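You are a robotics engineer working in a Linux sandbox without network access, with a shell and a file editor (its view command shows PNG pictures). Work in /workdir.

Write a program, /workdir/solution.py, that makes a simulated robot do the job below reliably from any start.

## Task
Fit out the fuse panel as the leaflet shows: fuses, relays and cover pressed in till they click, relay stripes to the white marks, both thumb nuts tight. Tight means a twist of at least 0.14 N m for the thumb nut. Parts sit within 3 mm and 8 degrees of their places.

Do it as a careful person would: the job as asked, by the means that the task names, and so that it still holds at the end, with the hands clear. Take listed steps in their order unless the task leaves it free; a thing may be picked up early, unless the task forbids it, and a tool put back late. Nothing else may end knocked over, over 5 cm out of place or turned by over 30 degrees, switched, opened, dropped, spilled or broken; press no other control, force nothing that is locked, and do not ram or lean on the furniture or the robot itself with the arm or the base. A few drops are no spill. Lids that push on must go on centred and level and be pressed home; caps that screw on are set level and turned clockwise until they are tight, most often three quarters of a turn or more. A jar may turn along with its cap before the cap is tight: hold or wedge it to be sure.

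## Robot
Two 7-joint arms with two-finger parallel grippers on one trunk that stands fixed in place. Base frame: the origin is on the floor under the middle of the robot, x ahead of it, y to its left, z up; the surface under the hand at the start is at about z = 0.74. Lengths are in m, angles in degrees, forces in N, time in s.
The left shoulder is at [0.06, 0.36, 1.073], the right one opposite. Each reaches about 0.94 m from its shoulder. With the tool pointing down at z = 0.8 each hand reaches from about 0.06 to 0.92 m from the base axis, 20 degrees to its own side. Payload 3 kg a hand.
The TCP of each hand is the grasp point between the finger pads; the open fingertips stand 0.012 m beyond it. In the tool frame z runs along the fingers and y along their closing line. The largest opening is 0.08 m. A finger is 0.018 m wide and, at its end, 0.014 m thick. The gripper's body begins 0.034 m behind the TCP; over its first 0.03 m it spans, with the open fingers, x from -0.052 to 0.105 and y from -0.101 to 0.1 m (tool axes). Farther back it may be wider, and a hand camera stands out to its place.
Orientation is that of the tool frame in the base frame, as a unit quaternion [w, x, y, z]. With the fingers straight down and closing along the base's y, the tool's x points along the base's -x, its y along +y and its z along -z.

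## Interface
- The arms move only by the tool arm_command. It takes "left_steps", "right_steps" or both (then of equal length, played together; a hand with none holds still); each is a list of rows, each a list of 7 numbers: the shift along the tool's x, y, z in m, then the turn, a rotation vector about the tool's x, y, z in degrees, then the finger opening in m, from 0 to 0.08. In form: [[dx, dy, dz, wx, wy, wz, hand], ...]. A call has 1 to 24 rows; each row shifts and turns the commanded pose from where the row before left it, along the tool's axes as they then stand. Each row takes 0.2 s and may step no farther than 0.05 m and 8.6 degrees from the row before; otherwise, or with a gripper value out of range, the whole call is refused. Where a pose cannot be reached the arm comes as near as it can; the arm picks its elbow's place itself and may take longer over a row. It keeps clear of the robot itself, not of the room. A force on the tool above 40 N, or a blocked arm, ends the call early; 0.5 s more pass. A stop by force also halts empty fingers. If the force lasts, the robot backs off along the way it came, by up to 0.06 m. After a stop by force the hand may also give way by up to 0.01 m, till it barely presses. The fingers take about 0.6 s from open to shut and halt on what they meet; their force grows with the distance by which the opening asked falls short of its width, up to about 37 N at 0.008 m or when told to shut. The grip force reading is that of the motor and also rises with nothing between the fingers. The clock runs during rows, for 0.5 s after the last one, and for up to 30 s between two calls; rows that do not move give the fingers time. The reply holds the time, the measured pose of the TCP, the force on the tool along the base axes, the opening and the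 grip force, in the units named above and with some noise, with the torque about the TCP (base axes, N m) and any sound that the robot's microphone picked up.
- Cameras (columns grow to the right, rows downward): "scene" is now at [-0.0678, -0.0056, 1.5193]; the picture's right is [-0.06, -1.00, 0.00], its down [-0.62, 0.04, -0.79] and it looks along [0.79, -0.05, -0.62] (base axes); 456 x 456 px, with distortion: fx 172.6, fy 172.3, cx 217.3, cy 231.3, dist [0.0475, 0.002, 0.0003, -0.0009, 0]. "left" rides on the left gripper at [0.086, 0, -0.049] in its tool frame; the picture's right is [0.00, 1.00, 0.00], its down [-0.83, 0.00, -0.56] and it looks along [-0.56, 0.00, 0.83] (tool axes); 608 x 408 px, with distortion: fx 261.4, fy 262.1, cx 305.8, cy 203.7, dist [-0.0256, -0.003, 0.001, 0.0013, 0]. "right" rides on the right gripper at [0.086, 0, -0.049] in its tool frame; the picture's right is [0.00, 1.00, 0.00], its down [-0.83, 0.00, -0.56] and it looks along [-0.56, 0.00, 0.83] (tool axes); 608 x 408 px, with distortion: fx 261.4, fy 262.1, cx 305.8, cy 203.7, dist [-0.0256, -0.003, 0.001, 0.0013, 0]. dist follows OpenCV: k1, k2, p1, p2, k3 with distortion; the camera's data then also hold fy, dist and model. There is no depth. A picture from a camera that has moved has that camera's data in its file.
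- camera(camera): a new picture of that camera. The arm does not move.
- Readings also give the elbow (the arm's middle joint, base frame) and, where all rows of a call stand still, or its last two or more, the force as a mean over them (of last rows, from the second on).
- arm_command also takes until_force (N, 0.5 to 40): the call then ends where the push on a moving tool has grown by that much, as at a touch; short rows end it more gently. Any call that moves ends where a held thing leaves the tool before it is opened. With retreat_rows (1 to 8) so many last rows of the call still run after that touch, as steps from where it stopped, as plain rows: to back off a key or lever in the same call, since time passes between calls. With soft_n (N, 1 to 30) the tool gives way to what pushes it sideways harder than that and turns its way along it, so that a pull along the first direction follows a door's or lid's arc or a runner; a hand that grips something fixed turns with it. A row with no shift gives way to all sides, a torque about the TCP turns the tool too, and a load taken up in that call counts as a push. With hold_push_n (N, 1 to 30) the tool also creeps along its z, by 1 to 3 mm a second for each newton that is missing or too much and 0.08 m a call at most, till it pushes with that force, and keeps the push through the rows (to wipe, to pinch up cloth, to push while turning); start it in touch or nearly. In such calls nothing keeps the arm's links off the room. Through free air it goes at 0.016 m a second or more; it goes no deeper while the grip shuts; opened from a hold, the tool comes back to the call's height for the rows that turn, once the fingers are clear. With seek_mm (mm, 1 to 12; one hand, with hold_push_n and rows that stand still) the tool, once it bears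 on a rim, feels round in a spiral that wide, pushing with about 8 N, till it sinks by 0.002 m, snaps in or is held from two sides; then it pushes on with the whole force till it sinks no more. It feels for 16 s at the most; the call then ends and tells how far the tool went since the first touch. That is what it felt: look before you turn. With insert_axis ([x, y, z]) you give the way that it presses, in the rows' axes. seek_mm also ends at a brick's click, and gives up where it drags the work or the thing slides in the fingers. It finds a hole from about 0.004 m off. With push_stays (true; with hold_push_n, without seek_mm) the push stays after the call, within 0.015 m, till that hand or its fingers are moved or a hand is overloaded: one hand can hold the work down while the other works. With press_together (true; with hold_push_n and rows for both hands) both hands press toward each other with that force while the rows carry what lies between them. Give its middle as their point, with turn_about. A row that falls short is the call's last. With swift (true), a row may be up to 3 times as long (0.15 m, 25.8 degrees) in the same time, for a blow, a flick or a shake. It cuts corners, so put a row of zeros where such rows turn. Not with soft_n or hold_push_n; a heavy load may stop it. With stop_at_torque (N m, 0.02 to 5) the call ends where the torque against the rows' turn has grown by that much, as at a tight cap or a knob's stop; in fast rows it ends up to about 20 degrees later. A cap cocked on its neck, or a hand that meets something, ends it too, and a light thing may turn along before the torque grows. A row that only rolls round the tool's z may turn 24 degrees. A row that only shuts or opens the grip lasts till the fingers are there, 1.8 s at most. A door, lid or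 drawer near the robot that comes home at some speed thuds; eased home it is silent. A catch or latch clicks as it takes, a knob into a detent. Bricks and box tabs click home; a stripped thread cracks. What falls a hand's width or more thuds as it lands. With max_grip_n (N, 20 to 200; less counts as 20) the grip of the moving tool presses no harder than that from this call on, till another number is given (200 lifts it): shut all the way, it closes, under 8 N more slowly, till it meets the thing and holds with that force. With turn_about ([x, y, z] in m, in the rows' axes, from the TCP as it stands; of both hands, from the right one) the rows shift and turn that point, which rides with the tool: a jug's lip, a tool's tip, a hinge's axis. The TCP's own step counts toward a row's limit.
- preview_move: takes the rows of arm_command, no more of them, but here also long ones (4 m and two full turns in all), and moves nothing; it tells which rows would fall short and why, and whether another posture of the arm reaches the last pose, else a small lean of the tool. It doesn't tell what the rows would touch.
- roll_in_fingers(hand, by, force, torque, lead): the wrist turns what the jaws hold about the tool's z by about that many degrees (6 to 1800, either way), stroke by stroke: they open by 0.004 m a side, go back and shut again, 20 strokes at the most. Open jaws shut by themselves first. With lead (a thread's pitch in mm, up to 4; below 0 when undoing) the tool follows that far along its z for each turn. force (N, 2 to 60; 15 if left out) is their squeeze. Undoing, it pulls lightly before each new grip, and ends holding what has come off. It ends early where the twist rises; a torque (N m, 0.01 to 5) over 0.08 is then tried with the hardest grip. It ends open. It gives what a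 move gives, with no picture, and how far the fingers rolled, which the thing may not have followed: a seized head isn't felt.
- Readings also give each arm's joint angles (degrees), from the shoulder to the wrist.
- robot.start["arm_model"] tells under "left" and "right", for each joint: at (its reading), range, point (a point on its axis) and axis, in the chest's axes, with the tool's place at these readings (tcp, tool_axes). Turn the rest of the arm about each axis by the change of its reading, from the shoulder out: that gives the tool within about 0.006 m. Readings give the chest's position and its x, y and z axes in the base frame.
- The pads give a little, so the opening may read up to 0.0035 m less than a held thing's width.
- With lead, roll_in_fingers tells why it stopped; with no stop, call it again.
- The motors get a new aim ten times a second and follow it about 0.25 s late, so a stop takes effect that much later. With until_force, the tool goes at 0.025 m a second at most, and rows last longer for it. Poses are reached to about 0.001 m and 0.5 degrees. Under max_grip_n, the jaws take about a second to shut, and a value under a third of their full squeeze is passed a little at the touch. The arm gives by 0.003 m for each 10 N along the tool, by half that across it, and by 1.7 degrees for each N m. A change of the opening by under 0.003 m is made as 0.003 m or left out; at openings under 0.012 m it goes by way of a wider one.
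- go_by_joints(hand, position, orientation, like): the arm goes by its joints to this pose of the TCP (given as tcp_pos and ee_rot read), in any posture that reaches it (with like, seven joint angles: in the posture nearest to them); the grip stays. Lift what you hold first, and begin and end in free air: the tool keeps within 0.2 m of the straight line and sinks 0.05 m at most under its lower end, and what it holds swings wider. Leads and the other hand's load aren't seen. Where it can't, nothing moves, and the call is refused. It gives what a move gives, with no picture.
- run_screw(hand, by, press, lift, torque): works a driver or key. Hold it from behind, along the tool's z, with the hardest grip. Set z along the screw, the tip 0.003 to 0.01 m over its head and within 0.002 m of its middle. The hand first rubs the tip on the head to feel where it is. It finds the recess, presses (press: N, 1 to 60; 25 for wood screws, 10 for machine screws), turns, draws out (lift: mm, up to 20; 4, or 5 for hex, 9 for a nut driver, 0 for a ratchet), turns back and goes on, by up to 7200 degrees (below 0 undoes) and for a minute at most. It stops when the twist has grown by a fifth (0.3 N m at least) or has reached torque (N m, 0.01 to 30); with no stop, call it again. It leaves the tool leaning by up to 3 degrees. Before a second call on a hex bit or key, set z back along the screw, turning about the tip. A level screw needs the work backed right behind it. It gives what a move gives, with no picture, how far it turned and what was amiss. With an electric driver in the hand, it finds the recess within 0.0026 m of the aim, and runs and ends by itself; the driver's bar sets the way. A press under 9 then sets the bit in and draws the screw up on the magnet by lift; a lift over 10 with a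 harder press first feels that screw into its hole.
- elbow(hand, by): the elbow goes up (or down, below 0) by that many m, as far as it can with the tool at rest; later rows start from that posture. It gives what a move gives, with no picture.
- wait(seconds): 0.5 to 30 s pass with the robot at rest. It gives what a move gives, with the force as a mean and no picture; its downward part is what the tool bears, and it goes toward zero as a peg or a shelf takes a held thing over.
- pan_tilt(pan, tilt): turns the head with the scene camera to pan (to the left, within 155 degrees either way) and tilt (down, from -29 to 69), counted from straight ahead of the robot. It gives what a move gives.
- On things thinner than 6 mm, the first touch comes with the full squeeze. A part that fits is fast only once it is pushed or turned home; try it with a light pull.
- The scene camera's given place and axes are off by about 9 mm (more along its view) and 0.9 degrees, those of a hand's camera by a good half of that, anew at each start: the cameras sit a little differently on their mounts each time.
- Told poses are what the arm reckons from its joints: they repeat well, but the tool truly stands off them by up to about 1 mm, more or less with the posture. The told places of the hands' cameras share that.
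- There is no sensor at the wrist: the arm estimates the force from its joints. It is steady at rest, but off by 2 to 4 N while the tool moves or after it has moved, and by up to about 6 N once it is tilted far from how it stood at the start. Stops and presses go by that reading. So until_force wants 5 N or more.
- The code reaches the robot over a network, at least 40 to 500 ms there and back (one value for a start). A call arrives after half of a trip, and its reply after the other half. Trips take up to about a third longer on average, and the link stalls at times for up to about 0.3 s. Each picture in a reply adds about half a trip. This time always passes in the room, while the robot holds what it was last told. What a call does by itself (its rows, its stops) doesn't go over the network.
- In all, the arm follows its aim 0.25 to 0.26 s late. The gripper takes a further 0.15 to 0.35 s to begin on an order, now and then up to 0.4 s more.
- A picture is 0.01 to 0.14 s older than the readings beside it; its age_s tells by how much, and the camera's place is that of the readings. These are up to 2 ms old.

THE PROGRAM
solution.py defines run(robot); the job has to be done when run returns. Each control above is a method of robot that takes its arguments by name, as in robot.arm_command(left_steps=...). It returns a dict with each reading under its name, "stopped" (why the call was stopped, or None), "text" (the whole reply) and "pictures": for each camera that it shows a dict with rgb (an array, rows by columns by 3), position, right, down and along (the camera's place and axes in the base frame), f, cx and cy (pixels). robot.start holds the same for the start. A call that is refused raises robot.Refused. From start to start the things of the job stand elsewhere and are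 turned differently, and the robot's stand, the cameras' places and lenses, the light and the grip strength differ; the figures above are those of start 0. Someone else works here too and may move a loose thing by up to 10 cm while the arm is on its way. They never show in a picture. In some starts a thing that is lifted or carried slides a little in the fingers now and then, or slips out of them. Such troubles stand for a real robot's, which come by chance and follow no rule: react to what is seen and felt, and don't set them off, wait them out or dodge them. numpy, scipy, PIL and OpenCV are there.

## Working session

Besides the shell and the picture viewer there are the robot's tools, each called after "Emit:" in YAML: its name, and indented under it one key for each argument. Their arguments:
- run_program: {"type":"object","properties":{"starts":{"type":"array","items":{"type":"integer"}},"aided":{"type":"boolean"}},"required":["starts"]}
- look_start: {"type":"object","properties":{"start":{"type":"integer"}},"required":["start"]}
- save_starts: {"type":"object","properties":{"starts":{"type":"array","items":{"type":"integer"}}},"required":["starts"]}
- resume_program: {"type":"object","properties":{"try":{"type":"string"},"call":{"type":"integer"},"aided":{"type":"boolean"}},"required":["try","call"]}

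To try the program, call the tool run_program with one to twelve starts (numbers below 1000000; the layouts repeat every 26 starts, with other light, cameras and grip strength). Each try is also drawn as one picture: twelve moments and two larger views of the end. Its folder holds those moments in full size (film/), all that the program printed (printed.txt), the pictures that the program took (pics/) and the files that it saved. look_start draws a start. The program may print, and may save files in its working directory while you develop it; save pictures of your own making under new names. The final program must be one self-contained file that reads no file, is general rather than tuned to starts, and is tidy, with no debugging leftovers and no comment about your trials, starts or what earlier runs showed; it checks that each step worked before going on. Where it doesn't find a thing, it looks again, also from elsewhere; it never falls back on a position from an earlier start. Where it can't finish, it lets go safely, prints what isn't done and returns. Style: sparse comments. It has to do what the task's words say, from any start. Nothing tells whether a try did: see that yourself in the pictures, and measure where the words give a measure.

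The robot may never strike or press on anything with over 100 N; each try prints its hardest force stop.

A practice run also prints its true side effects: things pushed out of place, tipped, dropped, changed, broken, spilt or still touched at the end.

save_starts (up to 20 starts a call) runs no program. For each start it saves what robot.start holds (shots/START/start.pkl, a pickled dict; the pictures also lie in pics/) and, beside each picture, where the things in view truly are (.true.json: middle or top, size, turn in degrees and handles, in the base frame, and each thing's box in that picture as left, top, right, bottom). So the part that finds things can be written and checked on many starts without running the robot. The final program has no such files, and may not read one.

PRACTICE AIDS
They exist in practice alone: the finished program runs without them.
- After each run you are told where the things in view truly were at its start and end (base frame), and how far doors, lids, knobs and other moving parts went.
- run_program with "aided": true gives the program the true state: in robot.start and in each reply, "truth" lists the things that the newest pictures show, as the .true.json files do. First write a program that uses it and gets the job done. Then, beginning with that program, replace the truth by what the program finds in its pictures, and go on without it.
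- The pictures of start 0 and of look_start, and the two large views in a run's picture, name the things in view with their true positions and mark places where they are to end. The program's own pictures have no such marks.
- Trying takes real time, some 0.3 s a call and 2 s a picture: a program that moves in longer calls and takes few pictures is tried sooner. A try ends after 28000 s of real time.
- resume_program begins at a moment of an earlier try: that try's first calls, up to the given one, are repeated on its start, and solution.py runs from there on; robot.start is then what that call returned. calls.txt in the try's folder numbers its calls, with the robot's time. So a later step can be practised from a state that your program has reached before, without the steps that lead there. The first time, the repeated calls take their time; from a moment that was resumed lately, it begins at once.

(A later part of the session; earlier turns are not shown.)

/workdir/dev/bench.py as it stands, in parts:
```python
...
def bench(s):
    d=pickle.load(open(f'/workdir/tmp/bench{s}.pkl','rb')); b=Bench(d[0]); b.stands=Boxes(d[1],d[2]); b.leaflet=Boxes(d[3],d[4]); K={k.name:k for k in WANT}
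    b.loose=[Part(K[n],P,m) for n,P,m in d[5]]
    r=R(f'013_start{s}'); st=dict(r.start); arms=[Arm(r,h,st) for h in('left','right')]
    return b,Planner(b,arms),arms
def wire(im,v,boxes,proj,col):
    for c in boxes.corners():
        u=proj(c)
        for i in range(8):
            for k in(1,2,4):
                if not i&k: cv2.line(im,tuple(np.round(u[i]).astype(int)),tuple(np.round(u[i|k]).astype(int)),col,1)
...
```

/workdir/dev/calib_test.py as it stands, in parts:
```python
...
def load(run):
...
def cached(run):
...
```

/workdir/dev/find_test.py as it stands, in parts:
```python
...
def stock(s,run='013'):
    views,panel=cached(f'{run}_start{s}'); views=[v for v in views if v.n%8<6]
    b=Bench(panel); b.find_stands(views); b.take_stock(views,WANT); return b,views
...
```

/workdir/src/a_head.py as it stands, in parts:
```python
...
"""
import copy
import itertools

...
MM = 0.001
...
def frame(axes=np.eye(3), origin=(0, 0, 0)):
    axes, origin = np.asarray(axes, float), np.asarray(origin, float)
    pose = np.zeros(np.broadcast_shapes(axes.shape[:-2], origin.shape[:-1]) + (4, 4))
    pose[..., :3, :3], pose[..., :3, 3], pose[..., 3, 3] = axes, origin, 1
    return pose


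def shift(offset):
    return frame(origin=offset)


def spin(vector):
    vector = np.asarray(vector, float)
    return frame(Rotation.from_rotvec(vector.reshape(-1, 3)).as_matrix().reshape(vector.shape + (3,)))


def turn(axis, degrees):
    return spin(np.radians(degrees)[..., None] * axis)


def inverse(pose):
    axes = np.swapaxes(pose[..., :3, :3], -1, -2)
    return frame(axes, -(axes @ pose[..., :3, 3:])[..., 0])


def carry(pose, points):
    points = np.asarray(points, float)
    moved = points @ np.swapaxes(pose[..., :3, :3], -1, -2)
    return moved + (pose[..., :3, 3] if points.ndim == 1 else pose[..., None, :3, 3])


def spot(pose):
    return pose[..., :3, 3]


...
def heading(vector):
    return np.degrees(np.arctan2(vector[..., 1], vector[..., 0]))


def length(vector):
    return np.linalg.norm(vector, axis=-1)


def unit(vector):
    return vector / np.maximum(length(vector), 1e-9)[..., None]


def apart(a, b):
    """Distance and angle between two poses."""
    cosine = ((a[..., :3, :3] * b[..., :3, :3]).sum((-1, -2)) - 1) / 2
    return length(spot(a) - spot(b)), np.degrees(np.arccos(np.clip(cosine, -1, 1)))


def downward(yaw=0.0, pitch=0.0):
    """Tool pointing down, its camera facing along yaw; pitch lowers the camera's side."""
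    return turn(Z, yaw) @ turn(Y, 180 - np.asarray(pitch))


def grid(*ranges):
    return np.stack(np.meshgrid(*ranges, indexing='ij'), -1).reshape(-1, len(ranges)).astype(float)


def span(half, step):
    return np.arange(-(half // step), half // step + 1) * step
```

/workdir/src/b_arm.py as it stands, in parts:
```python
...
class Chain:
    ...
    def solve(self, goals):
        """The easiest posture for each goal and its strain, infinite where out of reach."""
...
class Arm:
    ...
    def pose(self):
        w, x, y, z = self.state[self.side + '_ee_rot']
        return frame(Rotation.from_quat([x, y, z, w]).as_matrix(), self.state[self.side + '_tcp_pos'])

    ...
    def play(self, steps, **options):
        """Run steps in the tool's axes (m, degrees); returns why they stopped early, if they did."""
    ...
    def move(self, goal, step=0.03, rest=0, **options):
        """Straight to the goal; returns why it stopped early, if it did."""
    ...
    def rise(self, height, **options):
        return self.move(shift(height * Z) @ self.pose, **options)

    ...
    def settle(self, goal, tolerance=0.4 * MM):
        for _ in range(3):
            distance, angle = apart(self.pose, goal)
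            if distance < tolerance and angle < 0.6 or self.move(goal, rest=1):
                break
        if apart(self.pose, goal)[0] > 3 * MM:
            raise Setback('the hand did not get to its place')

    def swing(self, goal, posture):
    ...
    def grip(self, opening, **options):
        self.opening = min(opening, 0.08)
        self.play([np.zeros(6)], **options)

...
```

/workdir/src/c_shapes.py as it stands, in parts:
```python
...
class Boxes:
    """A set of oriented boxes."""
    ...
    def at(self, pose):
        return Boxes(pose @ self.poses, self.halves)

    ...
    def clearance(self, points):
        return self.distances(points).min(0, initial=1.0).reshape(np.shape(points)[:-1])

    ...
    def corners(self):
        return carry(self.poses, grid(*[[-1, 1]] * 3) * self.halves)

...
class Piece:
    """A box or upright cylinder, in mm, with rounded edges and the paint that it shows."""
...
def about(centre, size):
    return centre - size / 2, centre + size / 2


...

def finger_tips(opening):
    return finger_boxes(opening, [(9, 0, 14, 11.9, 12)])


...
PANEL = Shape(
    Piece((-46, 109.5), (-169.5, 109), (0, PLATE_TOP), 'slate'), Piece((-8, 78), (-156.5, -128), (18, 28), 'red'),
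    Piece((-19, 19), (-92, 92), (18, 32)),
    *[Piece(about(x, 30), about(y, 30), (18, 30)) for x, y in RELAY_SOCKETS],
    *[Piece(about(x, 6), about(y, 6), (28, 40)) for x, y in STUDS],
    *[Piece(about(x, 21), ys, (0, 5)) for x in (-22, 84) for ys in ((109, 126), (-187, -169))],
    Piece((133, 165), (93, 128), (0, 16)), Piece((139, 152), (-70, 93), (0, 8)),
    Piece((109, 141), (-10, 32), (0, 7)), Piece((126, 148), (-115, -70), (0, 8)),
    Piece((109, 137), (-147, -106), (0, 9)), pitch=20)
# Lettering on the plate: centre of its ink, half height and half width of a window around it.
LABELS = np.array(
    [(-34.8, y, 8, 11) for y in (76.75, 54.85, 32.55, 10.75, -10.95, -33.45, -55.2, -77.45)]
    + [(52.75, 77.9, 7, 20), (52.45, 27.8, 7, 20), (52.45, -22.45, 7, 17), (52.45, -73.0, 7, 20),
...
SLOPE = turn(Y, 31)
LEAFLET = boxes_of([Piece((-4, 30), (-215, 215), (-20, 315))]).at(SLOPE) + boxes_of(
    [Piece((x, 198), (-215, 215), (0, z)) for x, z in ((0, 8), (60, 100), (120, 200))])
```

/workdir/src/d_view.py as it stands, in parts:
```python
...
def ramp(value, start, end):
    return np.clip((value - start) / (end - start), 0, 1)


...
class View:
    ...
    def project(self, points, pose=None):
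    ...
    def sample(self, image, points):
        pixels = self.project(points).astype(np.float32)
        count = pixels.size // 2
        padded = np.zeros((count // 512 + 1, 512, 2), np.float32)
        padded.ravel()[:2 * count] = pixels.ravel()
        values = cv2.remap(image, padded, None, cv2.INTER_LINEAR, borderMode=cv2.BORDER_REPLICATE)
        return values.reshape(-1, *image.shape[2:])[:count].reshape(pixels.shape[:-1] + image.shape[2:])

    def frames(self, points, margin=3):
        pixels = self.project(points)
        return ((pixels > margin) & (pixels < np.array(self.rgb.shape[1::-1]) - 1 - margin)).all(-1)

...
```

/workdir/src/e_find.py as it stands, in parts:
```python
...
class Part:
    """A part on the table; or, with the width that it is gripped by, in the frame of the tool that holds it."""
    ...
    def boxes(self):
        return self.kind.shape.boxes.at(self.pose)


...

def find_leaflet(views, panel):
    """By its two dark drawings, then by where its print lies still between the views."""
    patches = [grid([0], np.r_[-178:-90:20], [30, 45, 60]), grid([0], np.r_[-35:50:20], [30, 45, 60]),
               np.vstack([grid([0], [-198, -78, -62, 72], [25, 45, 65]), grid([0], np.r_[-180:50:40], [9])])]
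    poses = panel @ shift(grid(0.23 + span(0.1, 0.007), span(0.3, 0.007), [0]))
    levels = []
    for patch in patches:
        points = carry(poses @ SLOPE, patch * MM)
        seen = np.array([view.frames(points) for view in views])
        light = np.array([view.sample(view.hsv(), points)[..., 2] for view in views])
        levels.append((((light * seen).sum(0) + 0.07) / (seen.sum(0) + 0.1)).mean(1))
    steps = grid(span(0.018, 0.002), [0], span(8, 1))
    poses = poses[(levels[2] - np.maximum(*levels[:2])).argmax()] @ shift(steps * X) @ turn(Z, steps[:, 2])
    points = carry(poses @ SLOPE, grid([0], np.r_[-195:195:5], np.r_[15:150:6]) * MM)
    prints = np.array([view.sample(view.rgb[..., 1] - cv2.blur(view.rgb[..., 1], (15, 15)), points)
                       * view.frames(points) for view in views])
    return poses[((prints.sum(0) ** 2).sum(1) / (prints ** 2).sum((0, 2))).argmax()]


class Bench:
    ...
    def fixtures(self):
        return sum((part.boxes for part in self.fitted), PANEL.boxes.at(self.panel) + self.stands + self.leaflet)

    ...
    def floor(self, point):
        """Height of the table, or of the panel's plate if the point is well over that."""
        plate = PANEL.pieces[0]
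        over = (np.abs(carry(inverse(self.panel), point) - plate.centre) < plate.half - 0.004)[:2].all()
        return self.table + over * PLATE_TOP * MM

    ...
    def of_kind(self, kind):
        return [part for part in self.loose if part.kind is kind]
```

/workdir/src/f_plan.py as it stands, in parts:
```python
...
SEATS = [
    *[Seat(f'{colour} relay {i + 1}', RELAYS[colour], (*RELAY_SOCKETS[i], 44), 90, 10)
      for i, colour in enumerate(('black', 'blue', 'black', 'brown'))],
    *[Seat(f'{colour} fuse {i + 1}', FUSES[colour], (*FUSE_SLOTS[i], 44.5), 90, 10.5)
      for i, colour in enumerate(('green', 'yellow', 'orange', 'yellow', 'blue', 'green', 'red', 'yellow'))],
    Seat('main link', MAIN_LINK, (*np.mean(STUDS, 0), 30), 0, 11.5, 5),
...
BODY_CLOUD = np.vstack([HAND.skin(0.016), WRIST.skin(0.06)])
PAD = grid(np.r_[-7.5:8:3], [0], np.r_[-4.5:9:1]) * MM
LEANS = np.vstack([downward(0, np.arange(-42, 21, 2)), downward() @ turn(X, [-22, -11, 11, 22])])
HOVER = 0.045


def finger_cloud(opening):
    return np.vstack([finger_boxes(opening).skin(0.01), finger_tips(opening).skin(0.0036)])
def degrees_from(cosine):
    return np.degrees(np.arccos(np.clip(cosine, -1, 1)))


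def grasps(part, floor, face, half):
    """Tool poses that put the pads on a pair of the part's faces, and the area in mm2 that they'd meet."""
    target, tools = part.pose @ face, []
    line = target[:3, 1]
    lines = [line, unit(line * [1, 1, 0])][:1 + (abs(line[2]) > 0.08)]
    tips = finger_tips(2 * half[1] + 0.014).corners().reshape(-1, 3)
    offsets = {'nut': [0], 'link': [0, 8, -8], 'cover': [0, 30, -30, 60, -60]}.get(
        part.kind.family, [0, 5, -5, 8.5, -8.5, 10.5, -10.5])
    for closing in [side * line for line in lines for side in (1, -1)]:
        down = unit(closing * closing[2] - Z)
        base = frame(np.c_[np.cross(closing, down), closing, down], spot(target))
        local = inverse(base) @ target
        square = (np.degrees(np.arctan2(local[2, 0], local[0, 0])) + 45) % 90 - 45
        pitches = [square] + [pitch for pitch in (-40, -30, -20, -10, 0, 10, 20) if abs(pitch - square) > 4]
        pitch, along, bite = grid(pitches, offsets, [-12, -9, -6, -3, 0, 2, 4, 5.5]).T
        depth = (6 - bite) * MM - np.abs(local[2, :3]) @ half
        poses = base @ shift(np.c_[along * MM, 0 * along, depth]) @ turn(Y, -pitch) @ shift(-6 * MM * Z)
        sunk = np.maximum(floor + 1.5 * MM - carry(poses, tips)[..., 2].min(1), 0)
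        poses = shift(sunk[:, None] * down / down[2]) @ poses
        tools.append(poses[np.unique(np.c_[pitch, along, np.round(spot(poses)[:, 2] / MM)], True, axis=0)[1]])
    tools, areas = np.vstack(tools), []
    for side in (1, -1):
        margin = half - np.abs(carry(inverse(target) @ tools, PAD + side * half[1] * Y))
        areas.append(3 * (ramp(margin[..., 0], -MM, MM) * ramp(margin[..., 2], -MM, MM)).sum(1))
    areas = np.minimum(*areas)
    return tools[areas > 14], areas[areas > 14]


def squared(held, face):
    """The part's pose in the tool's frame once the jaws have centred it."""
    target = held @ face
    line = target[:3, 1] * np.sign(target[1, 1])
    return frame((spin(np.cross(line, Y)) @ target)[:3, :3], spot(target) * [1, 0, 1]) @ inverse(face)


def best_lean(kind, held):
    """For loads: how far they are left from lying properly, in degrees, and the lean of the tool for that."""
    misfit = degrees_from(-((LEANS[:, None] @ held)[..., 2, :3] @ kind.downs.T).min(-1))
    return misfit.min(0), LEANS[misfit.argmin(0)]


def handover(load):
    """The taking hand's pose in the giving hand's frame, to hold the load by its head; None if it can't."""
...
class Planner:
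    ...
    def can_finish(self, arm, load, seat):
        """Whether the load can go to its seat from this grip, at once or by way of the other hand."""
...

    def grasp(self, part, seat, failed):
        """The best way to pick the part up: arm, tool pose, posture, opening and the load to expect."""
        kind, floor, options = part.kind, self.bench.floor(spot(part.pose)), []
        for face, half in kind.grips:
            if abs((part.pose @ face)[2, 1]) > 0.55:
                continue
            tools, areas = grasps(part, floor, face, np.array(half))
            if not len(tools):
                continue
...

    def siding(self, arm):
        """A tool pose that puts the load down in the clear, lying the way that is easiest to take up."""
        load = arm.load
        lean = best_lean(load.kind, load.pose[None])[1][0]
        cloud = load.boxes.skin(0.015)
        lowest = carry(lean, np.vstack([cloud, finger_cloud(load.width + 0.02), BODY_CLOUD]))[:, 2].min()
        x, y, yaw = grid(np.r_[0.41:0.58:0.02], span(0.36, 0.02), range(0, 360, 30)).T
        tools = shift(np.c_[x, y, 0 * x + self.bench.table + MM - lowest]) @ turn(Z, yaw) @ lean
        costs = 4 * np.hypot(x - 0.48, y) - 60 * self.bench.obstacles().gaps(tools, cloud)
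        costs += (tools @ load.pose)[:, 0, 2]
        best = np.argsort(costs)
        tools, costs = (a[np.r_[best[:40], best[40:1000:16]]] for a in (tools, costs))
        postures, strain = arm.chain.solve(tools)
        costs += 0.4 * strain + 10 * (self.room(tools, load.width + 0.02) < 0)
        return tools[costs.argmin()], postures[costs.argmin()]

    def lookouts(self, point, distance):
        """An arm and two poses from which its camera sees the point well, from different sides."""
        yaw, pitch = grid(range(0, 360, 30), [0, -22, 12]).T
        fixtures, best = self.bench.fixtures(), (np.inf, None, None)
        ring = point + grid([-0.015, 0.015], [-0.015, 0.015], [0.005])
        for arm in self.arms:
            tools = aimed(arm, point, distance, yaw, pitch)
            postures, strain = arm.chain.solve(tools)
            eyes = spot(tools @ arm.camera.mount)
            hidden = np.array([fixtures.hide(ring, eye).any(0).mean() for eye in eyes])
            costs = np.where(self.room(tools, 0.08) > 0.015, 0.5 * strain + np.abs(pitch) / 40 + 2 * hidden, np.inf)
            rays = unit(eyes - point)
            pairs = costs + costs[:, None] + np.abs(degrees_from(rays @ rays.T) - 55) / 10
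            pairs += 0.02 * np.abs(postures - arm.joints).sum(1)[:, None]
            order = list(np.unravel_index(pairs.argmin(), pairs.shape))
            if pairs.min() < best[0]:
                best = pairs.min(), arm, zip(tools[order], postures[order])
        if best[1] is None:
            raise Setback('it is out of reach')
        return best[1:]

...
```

View /workdir/tmp/m.png

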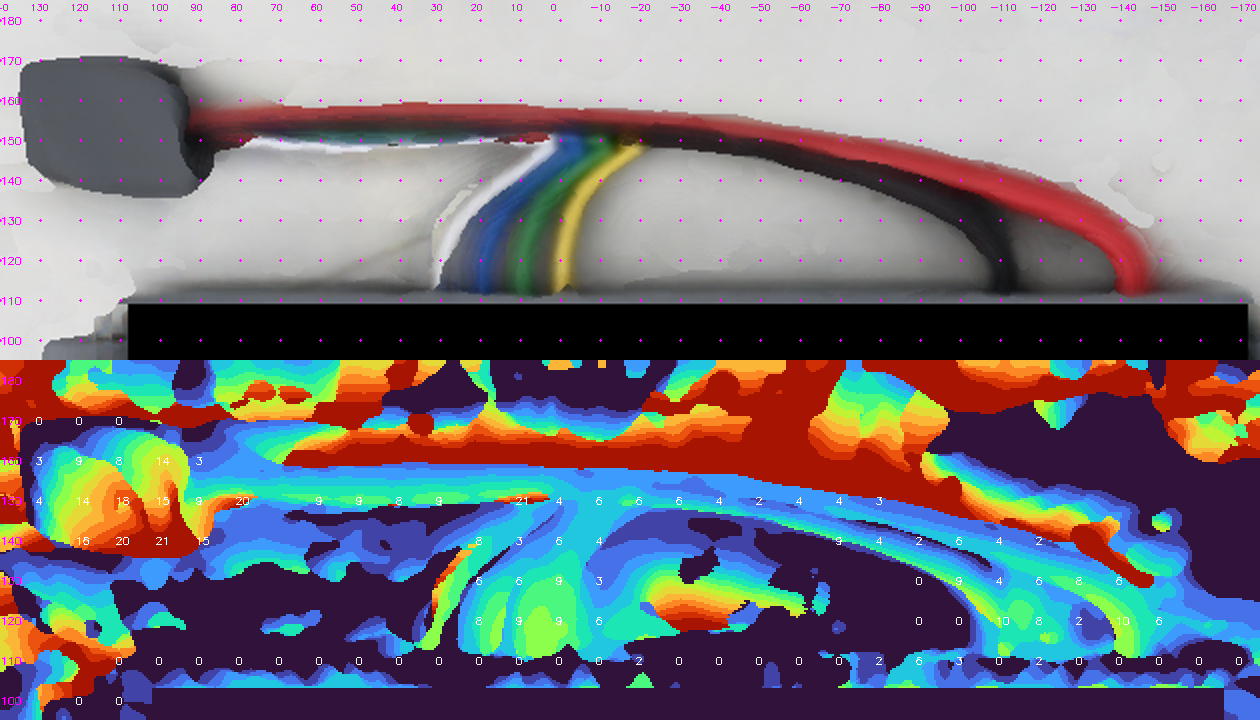

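```bash
cd /workdir && python3 - <<'E'
p='src/c_shapes.py'; s=open(p).read()
old=s[s.index("    *[Piece(about(x, 21), ys"):s.index("# Lettering on the plate")]
new='''    *[Piece(about(x, 21), ys, (0, 5)) for x in (-22, 84) for ys in ((109, 126), (-187, -169))],
    Piece((139, 168), (93, 132), (0, 16)))
LOOM = (cable(11, [(153.5, 93, 10), (154, 0, 9), (152, -45, 8), (143, -90, 8)])
        + cable(7, [(145, -90, 8), (135, -123, 10), (124, -139, 12), (110, -143, 12)])
        + cable(6, [(139, -85, 8), (128, -103, 11), (110, -111, 12)])
        + cable(34, [(110, 15, 11), (132, 13, 11)]) + cable(22, [(132, 11, 8), (148, -6, 8)]))
'''
s=s.replace(old,new)
s=s.replace('''def finger_tips(''','''def cable(width, course):
    """Boxes along a course of x, y and height, in mm."""
    starts, ends = np.array(course[:-1]) * MM, np.array(course[1:]) * MM
    poses = shift((starts + ends) / 2 * [1, 1, 0]) @ turn(Z, heading(ends - starts))
    return Boxes(poses, np.c_[length(ends - starts) / 2, np.full(len(ends), width * MM / 2), (starts + ends)[:, 2] / 2])


def finger_tips(''')
open(p,'w').write(s)
p='src/e_find.py'; s=open(p).read()
s=s.replace("PANEL.boxes.at(self.panel) + self.stands + self.leaflet)","(PANEL.boxes + LOOM).at(self.panel) + self.stands + self.leaflet)")
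open(p,'w').write(s)
E
cat > tmp/g.py <<'E'
import sys; sys.path.insert(0,'/workdir/dev')
from bench import *
b,pl,arms=bench(0)
P=[p.pose.round(4).tolist() for p in b.loose if p.kind.name=='red fuse'][0]
open('/workdir/tmp/x.py','w').write(f'''
def run(robot):
    state=dict(robot.start); L,a=[Arm(robot,h,state) for h in('left','right')]
    def go(a,T): a.swing(T,a.chain.solve(T)[0][0])
    go(L,shift([.42,.42,1.02])@downward(0))
    P=np.array({P}); c=spot(P)*[1,1,0]; yaw=heading(P[:3,2])+180
    T=lambda z,dy=0,off=0: shift(c+Z*z+off*P[:3,2]*[1,1,0])@downward(yaw+dy)
    def tr(): 
        a.play([np.zeros(6)]); r=robot.camera(camera='right'); return [(t['centre'],t['yaw'],t['tilt']) for t in r.get('truth',[]) if t['name']=='red fuse']
    go(a,T(.83)); a.grip(.05); a.move(T(.76)); a.move(T(.745),step=.001,until_force=5); a.play([np.zeros(6)]*2); z0=spot(a.pose)[2]; print('touch',z0,state['right_force'])
    for h in (8.5,7.5,6.5,5.5,4.5):
        a.settle(T(.752+h*MM),.2*MM); a.grip(0); w=a.width; z=spot(a.pose)[2]; s=a.rise(.03); print('tips',h,round(z,4),w,a.width,s and s[:60],tr()); a.move(T(.752+h*MM)); a.grip(.05)
    for dy,off in((30,0),(-45,0),(90,.006),(60,.003)):
        a.move(T(.79)); a.grip(.06); a.move(T(.79,dy,off)); a.settle(T(.7535,dy,off)); a.grip(0); w=a.width; s=a.rise(.03); print('skew',dy,w,a.width,s and s[:60],tr())
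        a.move(T(.7535,dy,off)); a.grip(.06); a.rise(.04); a.move(T(.79)); a.move(T(.7535)); a.grip(0); a.grip(.06); print('   back',tr())
''')
E
python3 tmp/g.py; cat src/a_head.py src/b_arm.py src/c_shapes.py src/d_view.py tmp/x.py dev/log.py > solution.py
```

```text
(no output)
```

Emit:
run_program:
  starts: [0]
  aided: true

```text
start 0: the program ran to its end; ended at 121 s after 94 calls; force stops 0; side effects: none; picture: runs/014_start0/film.png
truly, at the start (base frame, m): copper link middle [0.556, -0.226, 0.755], turned 7.0 degrees; green fuse middle [0.492, 0.102, 0.744], turned -103.0 degrees; yellow fuse middle [0.795, 0.011, 0.749], turned -16.0 degrees; orange fuse middle [0.525, 0.2, 0.744], turned -134.0 degrees; yellow fuse middle [0.45, -0.047, 0.744], turned -106.0 degrees; blue fuse middle [0.464, 0.201, 0.744], turned 6.0 degrees; green fuse middle [0.53, -0.112, 0.744], turned 139.0 degrees; red fuse middle [0.491, 0.023, 0.744], turned 84.0 degrees; yellow fuse middle [0.552, 0.069, 0.744], turned 139.0 degrees; black relay middle [0.796, -0.27, 0.753], turned -111.0 degrees; blue relay middle [0.814, -0.154, 0.753], turned 15.0 degrees; black relay middle [0.674, -0.44, 0.753], turned 157.0 degrees; brown relay middle [0.879, -0.38, 0.753], turned -90.0 degrees; thumb nut middle [0.533, -0.365, 0.746], turned -87.0 degrees; thumb nut middle [0.768, -0.4, 0.746], turned 92.0 degrees; fuse cover middle [0.668, 0.388, 0.76], turned -3.0 degrees
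truly, at the end (base frame, m): copper link middle [0.556, -0.226, 0.755], turned 7.0 degrees; green fuse middle [0.492, 0.102, 0.744], turned -103.0 degrees; yellow fuse middle [0.795, 0.011, 0.749], turned -16.0 degrees; orange fuse middle [0.525, 0.2, 0.744], turned -134.0 degrees; yellow fuse middle [0.45, -0.047, 0.744], turned -106.0 degrees; blue fuse middle [0.464, 0.201, 0.744], turned 6.0 degrees; green fuse middle [0.53, -0.112, 0.744], turned 139.0 degrees; red fuse middle [0.492, 0.028, 0.744], turned 83.0 degrees; yellow fuse middle [0.552, 0.069, 0.744], turned 139.0 degrees; black relay middle [0.796, -0.27, 0.753], turned -111.0 degrees; blue relay middle [0.814, -0.154, 0.753], turned 15.0 degrees; black relay middle [0.674, -0.44, 0.753], turned 157.0 degrees; brown relay middle [0.879, -0.38, 0.753], turned -90.0 degrees; thumb nut middle [0.768, -0.4, 0.746], turned 92.0 degrees; fuse cover middle [0.668, 0.388, 0.76], turned -3.0 degrees; link rest middle [0.556, -0.226, 0.747], turned -83.0 degrees
touch 0.7528 [0.7, 0.0, -0.2]
tips 8.5 0.7605 0.0281 0.0281 None [([0.49, 0.024, 0.774], 81.0, 88)]
tips 7.5 0.76 0.0281 0.0281 None [([0.491, 0.023, 0.774], 85.0, 88)]
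tips 6.5 0.7587 0.0281 0.0281 None [([0.491, 0.023, 0.773], 86.0, 88)]
tips 5.5 0.7576 0.0281 0.0281 None [([0.49, 0.024, 0.774], 86.0, 88)]
tips 4.5 0.7566 0.0281 0.0281 None [([0.491, 0.024, 0.774], 85.0, 88)]
skew 30 0.0333 0.0333 None [([0.489, 0.025, 0.774], 84.0, 88)]
   back [([0.492, 0.032, 0.744], 83.0, 88)]
skew -45 0.0347 0.0347 None [([0.496, 0.027, 0.774], 83.0, 88)]
   back [([0.492, 0.028, 0.744], 83.0, 88)]
Traceback (most recent call last):
  File "solution.py", line 843, in run
    _run(_LOG)
    ~~~~^^^^^^
  File "solution.py", line 802, in run
    a.move(T(.79)); a.grip(.06); a.move(T(.79,dy,off)); a.settle(T(.7535,dy,off)); a.grip(0); w=a.width; s=a.rise(.03); print('skew',dy,w,a.width,s and s[:60],tr())
                                                        ~~~~~~~~^^^^^^^^^^^^^^^^^
  File "solution.py", line 213, in settle
    raise Setback('the hand did not get to its place')
<run_path>.Setback: the hand did not get to its place
```

```bash
cd /workdir && tail -22 runs/014_start0/trace.txt | head -9 | cut -c1-400
```

```text
[85]   arm_co r 1 0.0  t 111.1 [0.491, 0.0166, 0.7536] F [1.3, 0.2, -0.3] Mz 0.19 w 0.0284 q [-26, 82, 72, 113, -90, 70, -178]  
[86]   arm_co r 1 0.06  t 112.5 [0.491, 0.0166, 0.7536] F [1.3, 0.2, -0.3] Mz 0.19 w 0.0604 q [-26, 82, 72, 113, -90, 70, -178]  
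[87]   arm_co r 1 0.06  t 113.5 [0.491, 0.0166, 0.7536] F [1.3, 0.2, -0.4] Mz 0.19 w 0.0604 q [-26, 82, 72, 113, -90, 70, -178]  
[88]   picture 8 right
[89]   arm_co r 2 0.06  t 115.0 [0.4907, 0.0175, 0.7909] F [2.2, -2.0, -0.5] Mz 0.19 w 0.0604 q [-27, 79, 75, 115, -86, 72, -179]  
[90]   arm_co r 1 0.06  t 116.0 [0.4908, 0.0174, 0.7906] F [2.0, -2.2, -0.5] Mz 0.19 w 0.0604 q [-27, 79, 75, 115, -86, 72, -179]  
[91]   arm_co r 12 0.06  t 117.8 [0.4908, 0.0189, 0.79] F [1.9, -0.1, 0.3] Mz 0.03 w 0.0604 q [-27, 80, 76, 115, -87, 73, -208]  right hand out of reach, approached as far as the arm can: row 5 (row 5: joint 7 at its end (1 is at the shoulder); short by 0.0 m and 8.0 degrees)
[92]   arm_co r 9 0.06  t 118.8 [0.4908, 0.0189, 0.79] F [1.7, -0.1, 0.3] Mz 0.04 w 0.0604 q [-27, 80, 76, 115, -87, 73, -208]  right hand out of reach, approached as far as the arm can: row 1 (row 1: joint 7 at its end (1 is at the shoulder); short by 0.005 m and 8.0 degrees)
[93]   arm_co r 9 0.06  t 119.7 [0.4907, 0.0189, 0.79] F [1.7, -0.1, 0.4] Mz 0.04 w 0.0604 q [-27, 80, 76, 115, -87, 73, -208]  right hand out of reach, approached as far as the arm can: row 1 (row 1: joint 7 at its end (1 is at the shoulder); short by 0.005 m and 8.0 degrees)
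```

```bash
cd /workdir && python3 - <<'E'
p='src/f_plan.py'; s=open(p).read()
s=s.replace("PAD = grid(np.r_[-7.5:8:3], [0], np.r_[-4.5:9:1]) * MM","PAD = grid(np.r_[-7.5:8:3], [0], np.r_[-4.5:11:1]) * MM")
s=s.replace("HOVER = 0.045\n","""HOVER = 0.045
EASY_GRIP = 1.8
Grasp = collections.namedtuple('Grasp', 'score arm tool opening load')
""")
old=s[s.index('def grasps('):s.index('def squared')]
new='''def grasps(part, floor, face, half, askew):
    """Tool poses that put the pads on a pair of the part's faces, and the area in mm2 that they'd meet."""
    target, tools = part.pose @ face, []
    line = target[:3, 1]
    lines = [line, unit(line * [1, 1, 0])][:1 + (abs(line[2]) > 0.08)]
    offsets = {'nut': [0], 'link': [0, 8, -8], 'cover': [0, 30, -30, 60, -60]}.get(
        part.kind.family, [0, 5, -5] if askew else [0, 5, -5, 8.5, -8.5, 10.5, -10.5])
    bites = [-4, 2, 5, 8] if askew else [-12, -9, -6, -3, 0, 2, 4, 5.5, 7, 8.5]
    if askew:
        skews = span(45, 15) if part.kind.family in ('fuse', 'relay') else [0]
        lines = [(turn(Z, heading(line) + skew) @ turn(Y, slant))[:3, 0] for skew, slant in grid(skews, [0, -7, 7])]
    tips = finger_tips(2 * half[1] + 0.014).corners().reshape(-1, 3)
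    for closing in [side * line for line in lines for side in (1, -1)]:
        down = unit(closing * closing[2] - Z)
        base = frame(np.c_[np.cross(closing, down), closing, down], spot(target))
        local = inverse(base) @ target
        square = (np.degrees(np.arctan2(local[2, 0], local[0, 0])) + 45) % 90 - 45
        pitches = [square] + [pitch for pitch in range(-40, 21, 10) if abs(pitch - square) > 4]
        pitch, along, bite = grid([-40, -28, -14, 0, 18] if askew else pitches, offsets, bites).T
        depth = (8 - bite) * MM - np.abs(local[2, :3]) @ half
        poses = base @ shift(np.c_[along * MM, 0 * along, depth]) @ turn(Y, -pitch) @ shift(-8 * MM * Z)
        sunk = np.maximum(floor + 1.8 * MM - carry(poses, tips)[..., 2].min(1), 0)
        poses = shift(sunk[:, None] * down / down[2]) @ poses
        tools.append(poses[np.unique(np.c_[pitch, along, np.round(spot(poses)[:, 2] / MM)], True, axis=0)[1]])
    tools, areas = np.vstack(tools), []
    for side in (1, -1):
        margin = half - np.abs(carry(inverse(target) @ tools, PAD + side * half[1] * Y))
        areas.append(3 * (ramp(margin[..., 0], -MM, MM) * ramp(margin[..., 2], -MM, MM)).sum(1))
    areas = np.minimum(*areas)
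    return tools[areas > 16], areas[areas > 16]


'''
s=s.replace(old,new)
old=s[s.index('    def grasp(self'):s.index('    def siding')]
new='''    def options(self, part, failed, askew):
        """Ways to pick the part up, square to its faces or askew."""
        kind, options = part.kind, []
        skin = kind.shape.boxes.skin(0.004)
        for face, half in kind.grips:
            if abs((part.pose @ face)[2, 1]) > 0.6:
                continue
            tools, areas = grasps(part, self.bench.floor(spot(part.pose)), face, np.array(half), askew)
            held = inverse(tools) @ part.pose
            x, y, z = np.moveaxis(np.abs(carry(held, skin)), -1, 0)
            widths = np.where(kind is THUMB_NUT, 2 * half[1], 2 * (y * (x < 0.011) * (z < 0.015)).max(1))
            rooms = np.empty((3, len(tools)))
            for width in np.unique(np.round(widths, 3)):
                alike = np.round(widths, 3) == width
                rooms[:, alike] = [self.room(tools[alike], width + 2 * gap, part) / MM for gap in (0.007, 0.003, 0)]
            rooms = np.minimum(rooms[:2], rooms[2])
            ease = 0.4 * np.minimum(rooms, 4) + np.minimum(rooms, 0) + [[0.6], [0]]
            scores = (ease.max(0) + 0.6 * np.log2(np.minimum(areas, 160) / 25) - degrees_from(-tools[:, 2, 2]) / 40
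                      - degrees_from(np.abs((held @ face)[:, 1, 1])) / 40 - 15 * np.abs(spot(held)[:, 0])
                      - best_lean(kind, held)[0] / 25)
            for pose in failed:
                distance, angle = apart(tools, pose)
                scores -= 1.5 * (distance < 0.02) * (angle < 25)
            usable = np.flatnonzero(rooms.max(0) > -3)
            if not len(usable):
                continue
            _, first, group = np.unique(np.round(tools[usable, :3, :3].reshape(-1, 9), 2), True, True, axis=0)
            for arm in self.arms:
                totals = scores[usable] - 0.4 * arm.chain.solve(tools[usable[first]])[1][group.ravel()]
                options += [Grasp(total, arm, tools[i], widths[i] + (0.014, 0.006)[ease[:, i].argmax()],
                                  Part(kind, held[i] if askew else squared(held[i], face),
                                       width=widths[i] if askew else 2 * half[1]))
                            for total, i in zip(totals, usable) if np.isfinite(total)]
        return sorted(options, key=lambda option: -option.score)

    @staticmethod
    def reachable(grasp):
        return np.isfinite(grasp.arm.chain.solve(np.array([grasp.tool @ shift(-HOVER * Z), grasp.tool]))[1]).all()

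    def grasp(self, part, seat=None, failed=()):
        """The best way to pick the part up, if possible one that leads on to the seat; None if there is none."""
        square = self.options(part, failed, False)
        best = next(filter(self.reachable, square[:60]), None)
        if best is None or best.score < EASY_GRIP:
            askew = next(filter(self.reachable, self.options(part, failed, True)[:60]), None)
            best = max(filter(None, (best, askew)), key=lambda option: option.score, default=None)
        onward = (option for option in square if seat and best and option.score > best.score - 2.2
                  and (option.load.pose[2, 2] > 0.95 or handover(option.load) is not None))
        return next((option for option in itertools.islice(onward, 40)
                     if self.reachable(option) and self.can_finish(option.arm, option.load, seat)), best)

    def grip_ease(self, part):
        grasp = self.grasp(part)
        return min(grasp.score, EASY_GRIP) if grasp else -9

    def crowded(self, part):
        """Whether the parts that go in before it would leave too little room to pick this one up."""
        bench = copy.copy(self.bench)
        turn_comes = max(i for i, seat in enumerate(SEATS) if seat.kind is part.kind)
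        bench.fitted = [Part(seat.kind, bench.panel @ seat.pose) for seat in SEATS[:turn_comes]]
        if all(other.boxes.clearance(spot(part.pose)) > 0.125 for other in bench.fitted):
            return False
        later = Planner(bench, self.arms).grip_ease(part)
        return later < EASY_GRIP - 0.5 and later < self.grip_ease(part) - 0.5

    def blocker(self, part):
        """A loose neighbour that is in the way of gripping the part and can be moved."""
        bench, ease = copy.copy(self.bench), self.grip_ease(part)
        for other in self.bench.loose:
            if other is not part and other.kind is not MAIN_LINK and other.boxes.clearance(spot(part.pose)) < 0.11:
                bench.loose = [thing for thing in self.bench.loose if thing is not other]
                if min(Planner(bench, self.arms).grip_ease(part), self.grip_ease(other)) > ease + 0.8:
                    return other

'''
s=s.replace(old,new)
s=s.replace("costs = 4 * np.hypot(x - 0.48, y) - 60","costs = 4 * np.hypot(3 * (x - 0.46), y) - 60")
s=s.replace("grid(np.r_[0.41:0.58:0.02], span(0.36, 0.02), range(0, 360, 30))","grid(np.r_[0.40:0.55:0.02], span(0.4, 0.02), range(0, 360, 30))")
s=s.replace("""        return tools[costs.argmin()], postures[costs.argmin()]
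""","""        return tools[costs.argmin()]
""")
s=s.replace("best = pairs.min(), arm, zip(tools[order], postures[order])","best = pairs.min(), arm, tools[order]")
open(p,'w').write(s)
p='src/a_head.py'; s=open(p).read()
s=s.replace("import copy\n","import collections\nimport copy\n")
open(p,'w').write(s)
E
cat > dev/plan_test.py <<'E'
from bench import *
import os
def desc(pl,g,part):
    room=min(pl.room(g.tool[None],w,part)[0] for w in(g.opening,g.load.width))*1e3; tilt=degrees_from(-g.tool[2,2])
    return (f' s{g.score:.1f}' if g.score<1.8 else '')+(f' t{tilt:.0f}' if tilt>12 else '')+(f' r{room:.1f}' if room<2 else '')+(f' w{g.load.width*1e3:.0f}' if g.load.width>.03 and part.kind.family!='cover' else '')
def stage(pl,b,g,part):
    g.arm.load=g.load; T=pl.siding(g.arm); g.arm.load=None; part.pose=T@g.load.pose
    ax=np.abs(part.pose[2,:3]).argmax(); d=part.pose[:3,ax]*np.sign(part.pose[2,ax]); c=spot(part.pose).copy()
    part.pose=spin(np.cross(d,Z))@part.pose; part.pose[:3,3]=c; part.pose[2,3]+=b.table-carry(part.pose,part.kind.shape.corners)[:,2].min()
for s in map(int,sys.argv[1:]):
    f=f'/workdir/tmp/bench{s}.pkl'
    if not os.path.exists(f):
        b,views=stock(s); pickle.dump((b.panel,b.stands.poses,b.stands.halves,b.leaflet.poses,b.leaflet.halves,[(p.kind.name,p.pose,p.merit) for p in b.loose]),open(f,'wb'))
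    b,pl,arms=bench(s); row=[]; t=time.time()
    for part in list(b.loose):
        if pl.crowded(part): g=pl.grasp(part); row.append('E '+part.kind.name+desc(pl,g,part)); stage(pl,b,g,part)
    for seat in SEATS:
        part=b.of_kind(seat.kind)[0]
        for k in range(3):
            g=pl.grasp(part,seat)
            if g is None or g.score<0:
                o=pl.blocker(part)
                if o: g=pl.grasp(o); row.append('B '+o.kind.name+desc(pl,g,o)); stage(pl,b,g,o); continue
            if g is None: row.append(f'!!{seat.name} {spot(part.pose)}'); break
            ok=pl.can_finish(g.arm,g.load,seat); d=desc(pl,g,part)
            if d or not ok: row.append(seat.name.split()[1][0]+seat.name[-1]+g.arm.side[0].upper()+('' if ok else '*')+d)
            if ok: break
            stage(pl,b,g,part)
        b.loose.remove(part); b.fitted.append(Part(seat.kind,b.panel@seat.pose))
    print(s,f'{time.time()-t:.0f}s',' | '.join(row),flush=True)
E
cd dev; export OPENBLAS_NUM_THREADS=1; (python3 plan_test.py 0 1 2 3 4 5 > ../tmp/a.txt 2>&1 &  python3 plan_test.py 6 7 8 9 10 11 > ../tmp/b.txt 2>&1; wait); cat ../tmp/a.txt ../tmp/b.txt
```

```text
0 18s r2R* | r4R* w36 | f2R* t20
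1 38s r3L* | r4R* w36 | f3L s1.7 | f4L* t20 | f6L s1.7 | f7L* | f8L t18 | n1L t12
2 31s E yellow fuse s-1.8 r-0.8 w44 | E green fuse s1.6 w35 | r3R s0.9 | f2L* | f3L* | f5L* w34 | crL* t30
3 23s r3R* w36 | f1L* w34 | f6R* | f7L* s1.8 w36 | f8L*
4 31s E yellow fuse s-0.6 t16 r1.8 w49 | r4R* w36 | f1L* s1.5 t28 | f4L s1.5 | f5R* w34 | f6L* s1.5 t14 w40 | f8R* t30
5 30s E blue fuse s-2.4 t16 r-1.1 w34 | E red fuse s1.1 w34 | r2R* | f4L* s1.8 t28 | f6L* | f8L* s1.8 w49
6 28s E orange fuse s0.8 r0.6 w34 | r1R* t20 | f4L* w34 | f6L* w34 | f8L* w34 | crL*
7 39s r1R* w36 | f3L* s1.6 w44 | f4L* s1.4 t14 w34 | f5L* w34 | f6L* s0.9 t28 w34 | f8R* s0.9 t14 r1.7 w36 | lkR s1.7 r1.7 | crL* t30
8 21s f5R* w34 | B fuse cover | f7L* w34 | f8L* s1.7 t14 w33
9 21s E red fuse | r1R t20 | r2R* | r4L* w36 | !!green fuse 6 [0.88 0.29 0.74] | lkR s1.8 r1.6
10 23s E blue fuse s0.6 r1.8 w44 | r1R s1.4 t20 r0.4 | f2L* s1.2 t28 | f6L t18 | f7L* w34 | B fuse cover | f8L* s1.8 t18 w30 | lkR r1.7 | n2R*
11 20s r4L* t30 | f2L* | f3L* | f4L* | f8L*
```

```bash
cd /workdir/dev && cat > ../tmp/t.py <<'E'
import sys; sys.path.insert(0,'/workdir/dev')
from bench import *
b,pl,arms=bench(9); p=min(b.loose,key=lambda p:length(spot(p.pose)[:2]-[.88,.29])); b.loose=[p]
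print(spot(p.pose)*1e3,heading(p.pose[:3,2]),carry(b.leaflet.poses[1],[-.099,.215,0])*1e3)
for pitch in(-40,-28,-14,0,18,24):
    T=shift(spot(p.pose)*[1,1,0]+Z*.757)@downward(np.arange(0,360,15),pitch)
    r=pl.room(T,.045,p)*1e3; q,c=arms[0].chain.solve(T)
    print(pitch,' '.join(f"{a:4.0f}{'' if np.isfinite(k) else 'x'}" for a,k in zip(r,c)))
o=pl.options(p,[],True); print(len(o),[(round(g.score,1),pl.reachable(g)) for g in o[:10]])
views,_=cached('013_start9'); v=[v for v in views if v.n==2][0]
im=cv2.resize((v.rgb*255).astype('u1')[...,::-1],None,fx=2,fy=2); wire(im,v,Boxes(b.leaflet.poses[:2],b.leaflet.halves[:2]),lambda c:v.project(c).clip(-3000,3000)*2,(255,0,255)); cv2.imwrite('/workdir/tmp/m.png',im[::-1,::-1][:520])
E
python3 ../tmp/t.py
```

```text
[884.73 289.32 744.18] 79.52901321545332 [859.45 255.72 744.23]
-40  -45x  -47x  -40x  -40x  -20x    1x   -4x   -8x   -8   -9   -8   -7   -9  -20  -24  -37  -37x  -49x  -40x  -42x  -34x  -42x  -41x  -42x
-28  -35x  -47x  -39x  -37x  -28x   -4x   -9x  -19x  -19  -20  -21  -10  -12  -21  -32  -40  -43x  -47x  -30x  -20x  -21x  -22x  -20x  -20x
-14  -21x  -38x  -42x  -37x  -37x  -15x  -18x  -20x  -29x  -29x  -29x  -15  -21  -21  -41  -36x  -39x  -34x  -21x  -20x  -21x  -18x  -21x  -20x
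0  -19x  -28x  -38x  -39x  -42x  -24x  -19x  -23x  -45x  -41x  -41x  -19x  -19x  -28x  -38x  -39x  -42x  -24x  -15x  -16x  -17x  -14x  -11x  -19x
18  -18  -20  -38  -35  -40x  -38x  -21x  -28x  -50x  -44x  -48x  -22x  -24x  -41x  -42x  -39x  -35x  -12x   -7x   -5x   -4x   -5   -4   -8
24  -13  -19  -35  -38  -42x  -43x  -27x  -29x  -51x  -51x  -51x  -23x  -30x  -44x  -40x  -39x  -31x   -8x   -3x   -1x    0   -1   -4   -7
0 []
```

View /workdir/tmp/m.png

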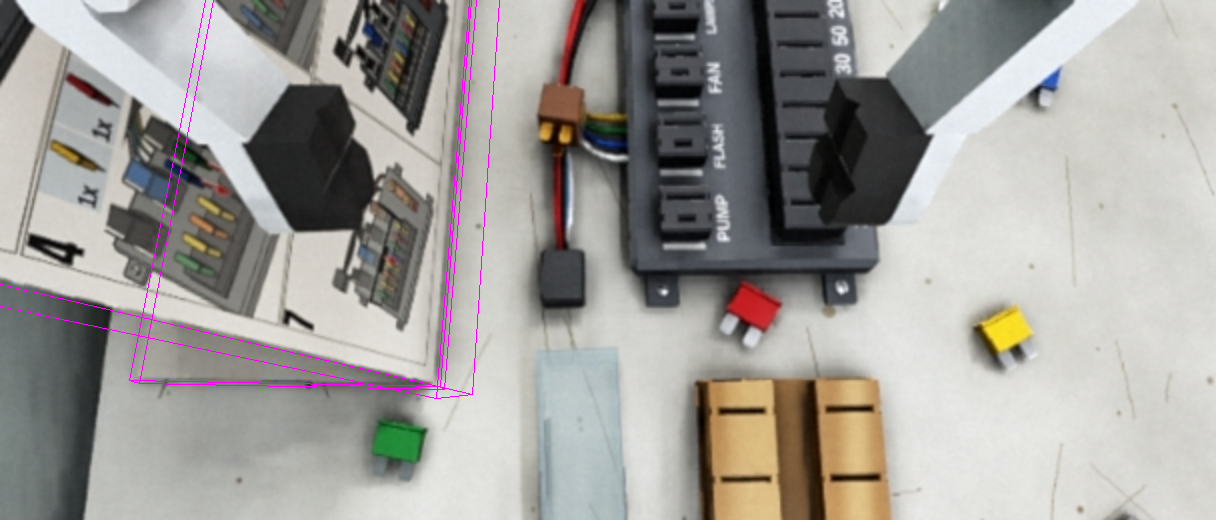

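```bash
cd /workdir && python3 - <<'E'
p='src/e_find.py'; s=open(p).read()
s=s.replace('''    return poses[((prints.sum(0) ** 2).sum(1) / (prints ** 2).sum((0, 2))).argmax()]
''','''    pose = poses[((prints.sum(0) ** 2).sum(1) / (prints ** 2).sum((0, 2))).argmax()]
    spots = grid([0], np.r_[-202:74:2], np.r_[15:80:3]) * MM
    ink = ramp(brightness(views, carry(pose @ SLOPE, spots)), 0.6, 0.4) + 1e-9
    return pose @ shift(np.clip(ink @ spots[:, 1] / ink.sum() + 0.0605, -0.008, 0.008) * Y)
''')
old=s[s.index("    levels = []\n"):s.index("    steps = grid(span(0.018")]
s=s.replace(old,"    levels = [brightness(views, carry(poses @ SLOPE, patch * MM)).mean(1) for patch in patches]\n")
s=s.replace('''def find_leaflet(''','''def brightness(views, points):
    seen = np.array([view.frames(points) for view in views])
    light = np.array([view.sample(view.hsv(), points)[..., 2] for view in views])
    return ((light * seen).sum(0) + 0.07) / (seen.sum(0) + 0.1)


def find_leaflet(''')
open(p,'w').write(s)
p='src/c_shapes.py'; s=open(p).read()
s=s.replace("(-215, 215)","(-211, 211)").replace("Piece((-4, 30), (-211, 211), (-20, 315))","Piece((-2, 30), (-211, 211), (0, 315))")
open(p,'w').write(s)
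p='src/f_plan.py'; s=open(p).read()
s=s.replace("[-40, -28, -14, 0, 18] if askew","[-42, -30, -15, 0, 14, 23] if askew")
open(p,'w').write(s)
E
cat > tmp/t.py <<'E'
import sys; sys.path.insert(0,'/workdir/dev')
from bench import *
for s,t in((0,(961,5)),(3,(921,-69)),(4,(966,-137)),(8,(960,-69)),(9,0)):
    views,panel=cached(f'013_start{s}'); L=find_leaflet([v for v in views if v.n%8<6],panel); print(s,carry(L,[.099,0,0])*1e3,heading(L[:3,0]),t)
E
python3 tmp/t.py
```

```text
0 [960.14  -1.5  739.24] 1.8974715761349294 (961, 5)
3 [919.2  -78.09 740.12] -0.07232556591802783 (921, -69)
4 [ 963.4  -147.76  739.72] -1.2329779201034925 (966, -137)
8 [958.76 -73.85 740.2 ] -0.6060883792910499 (960, -69)
9 [951.23  33.64 740.23] -1.8767996185358704 0
```

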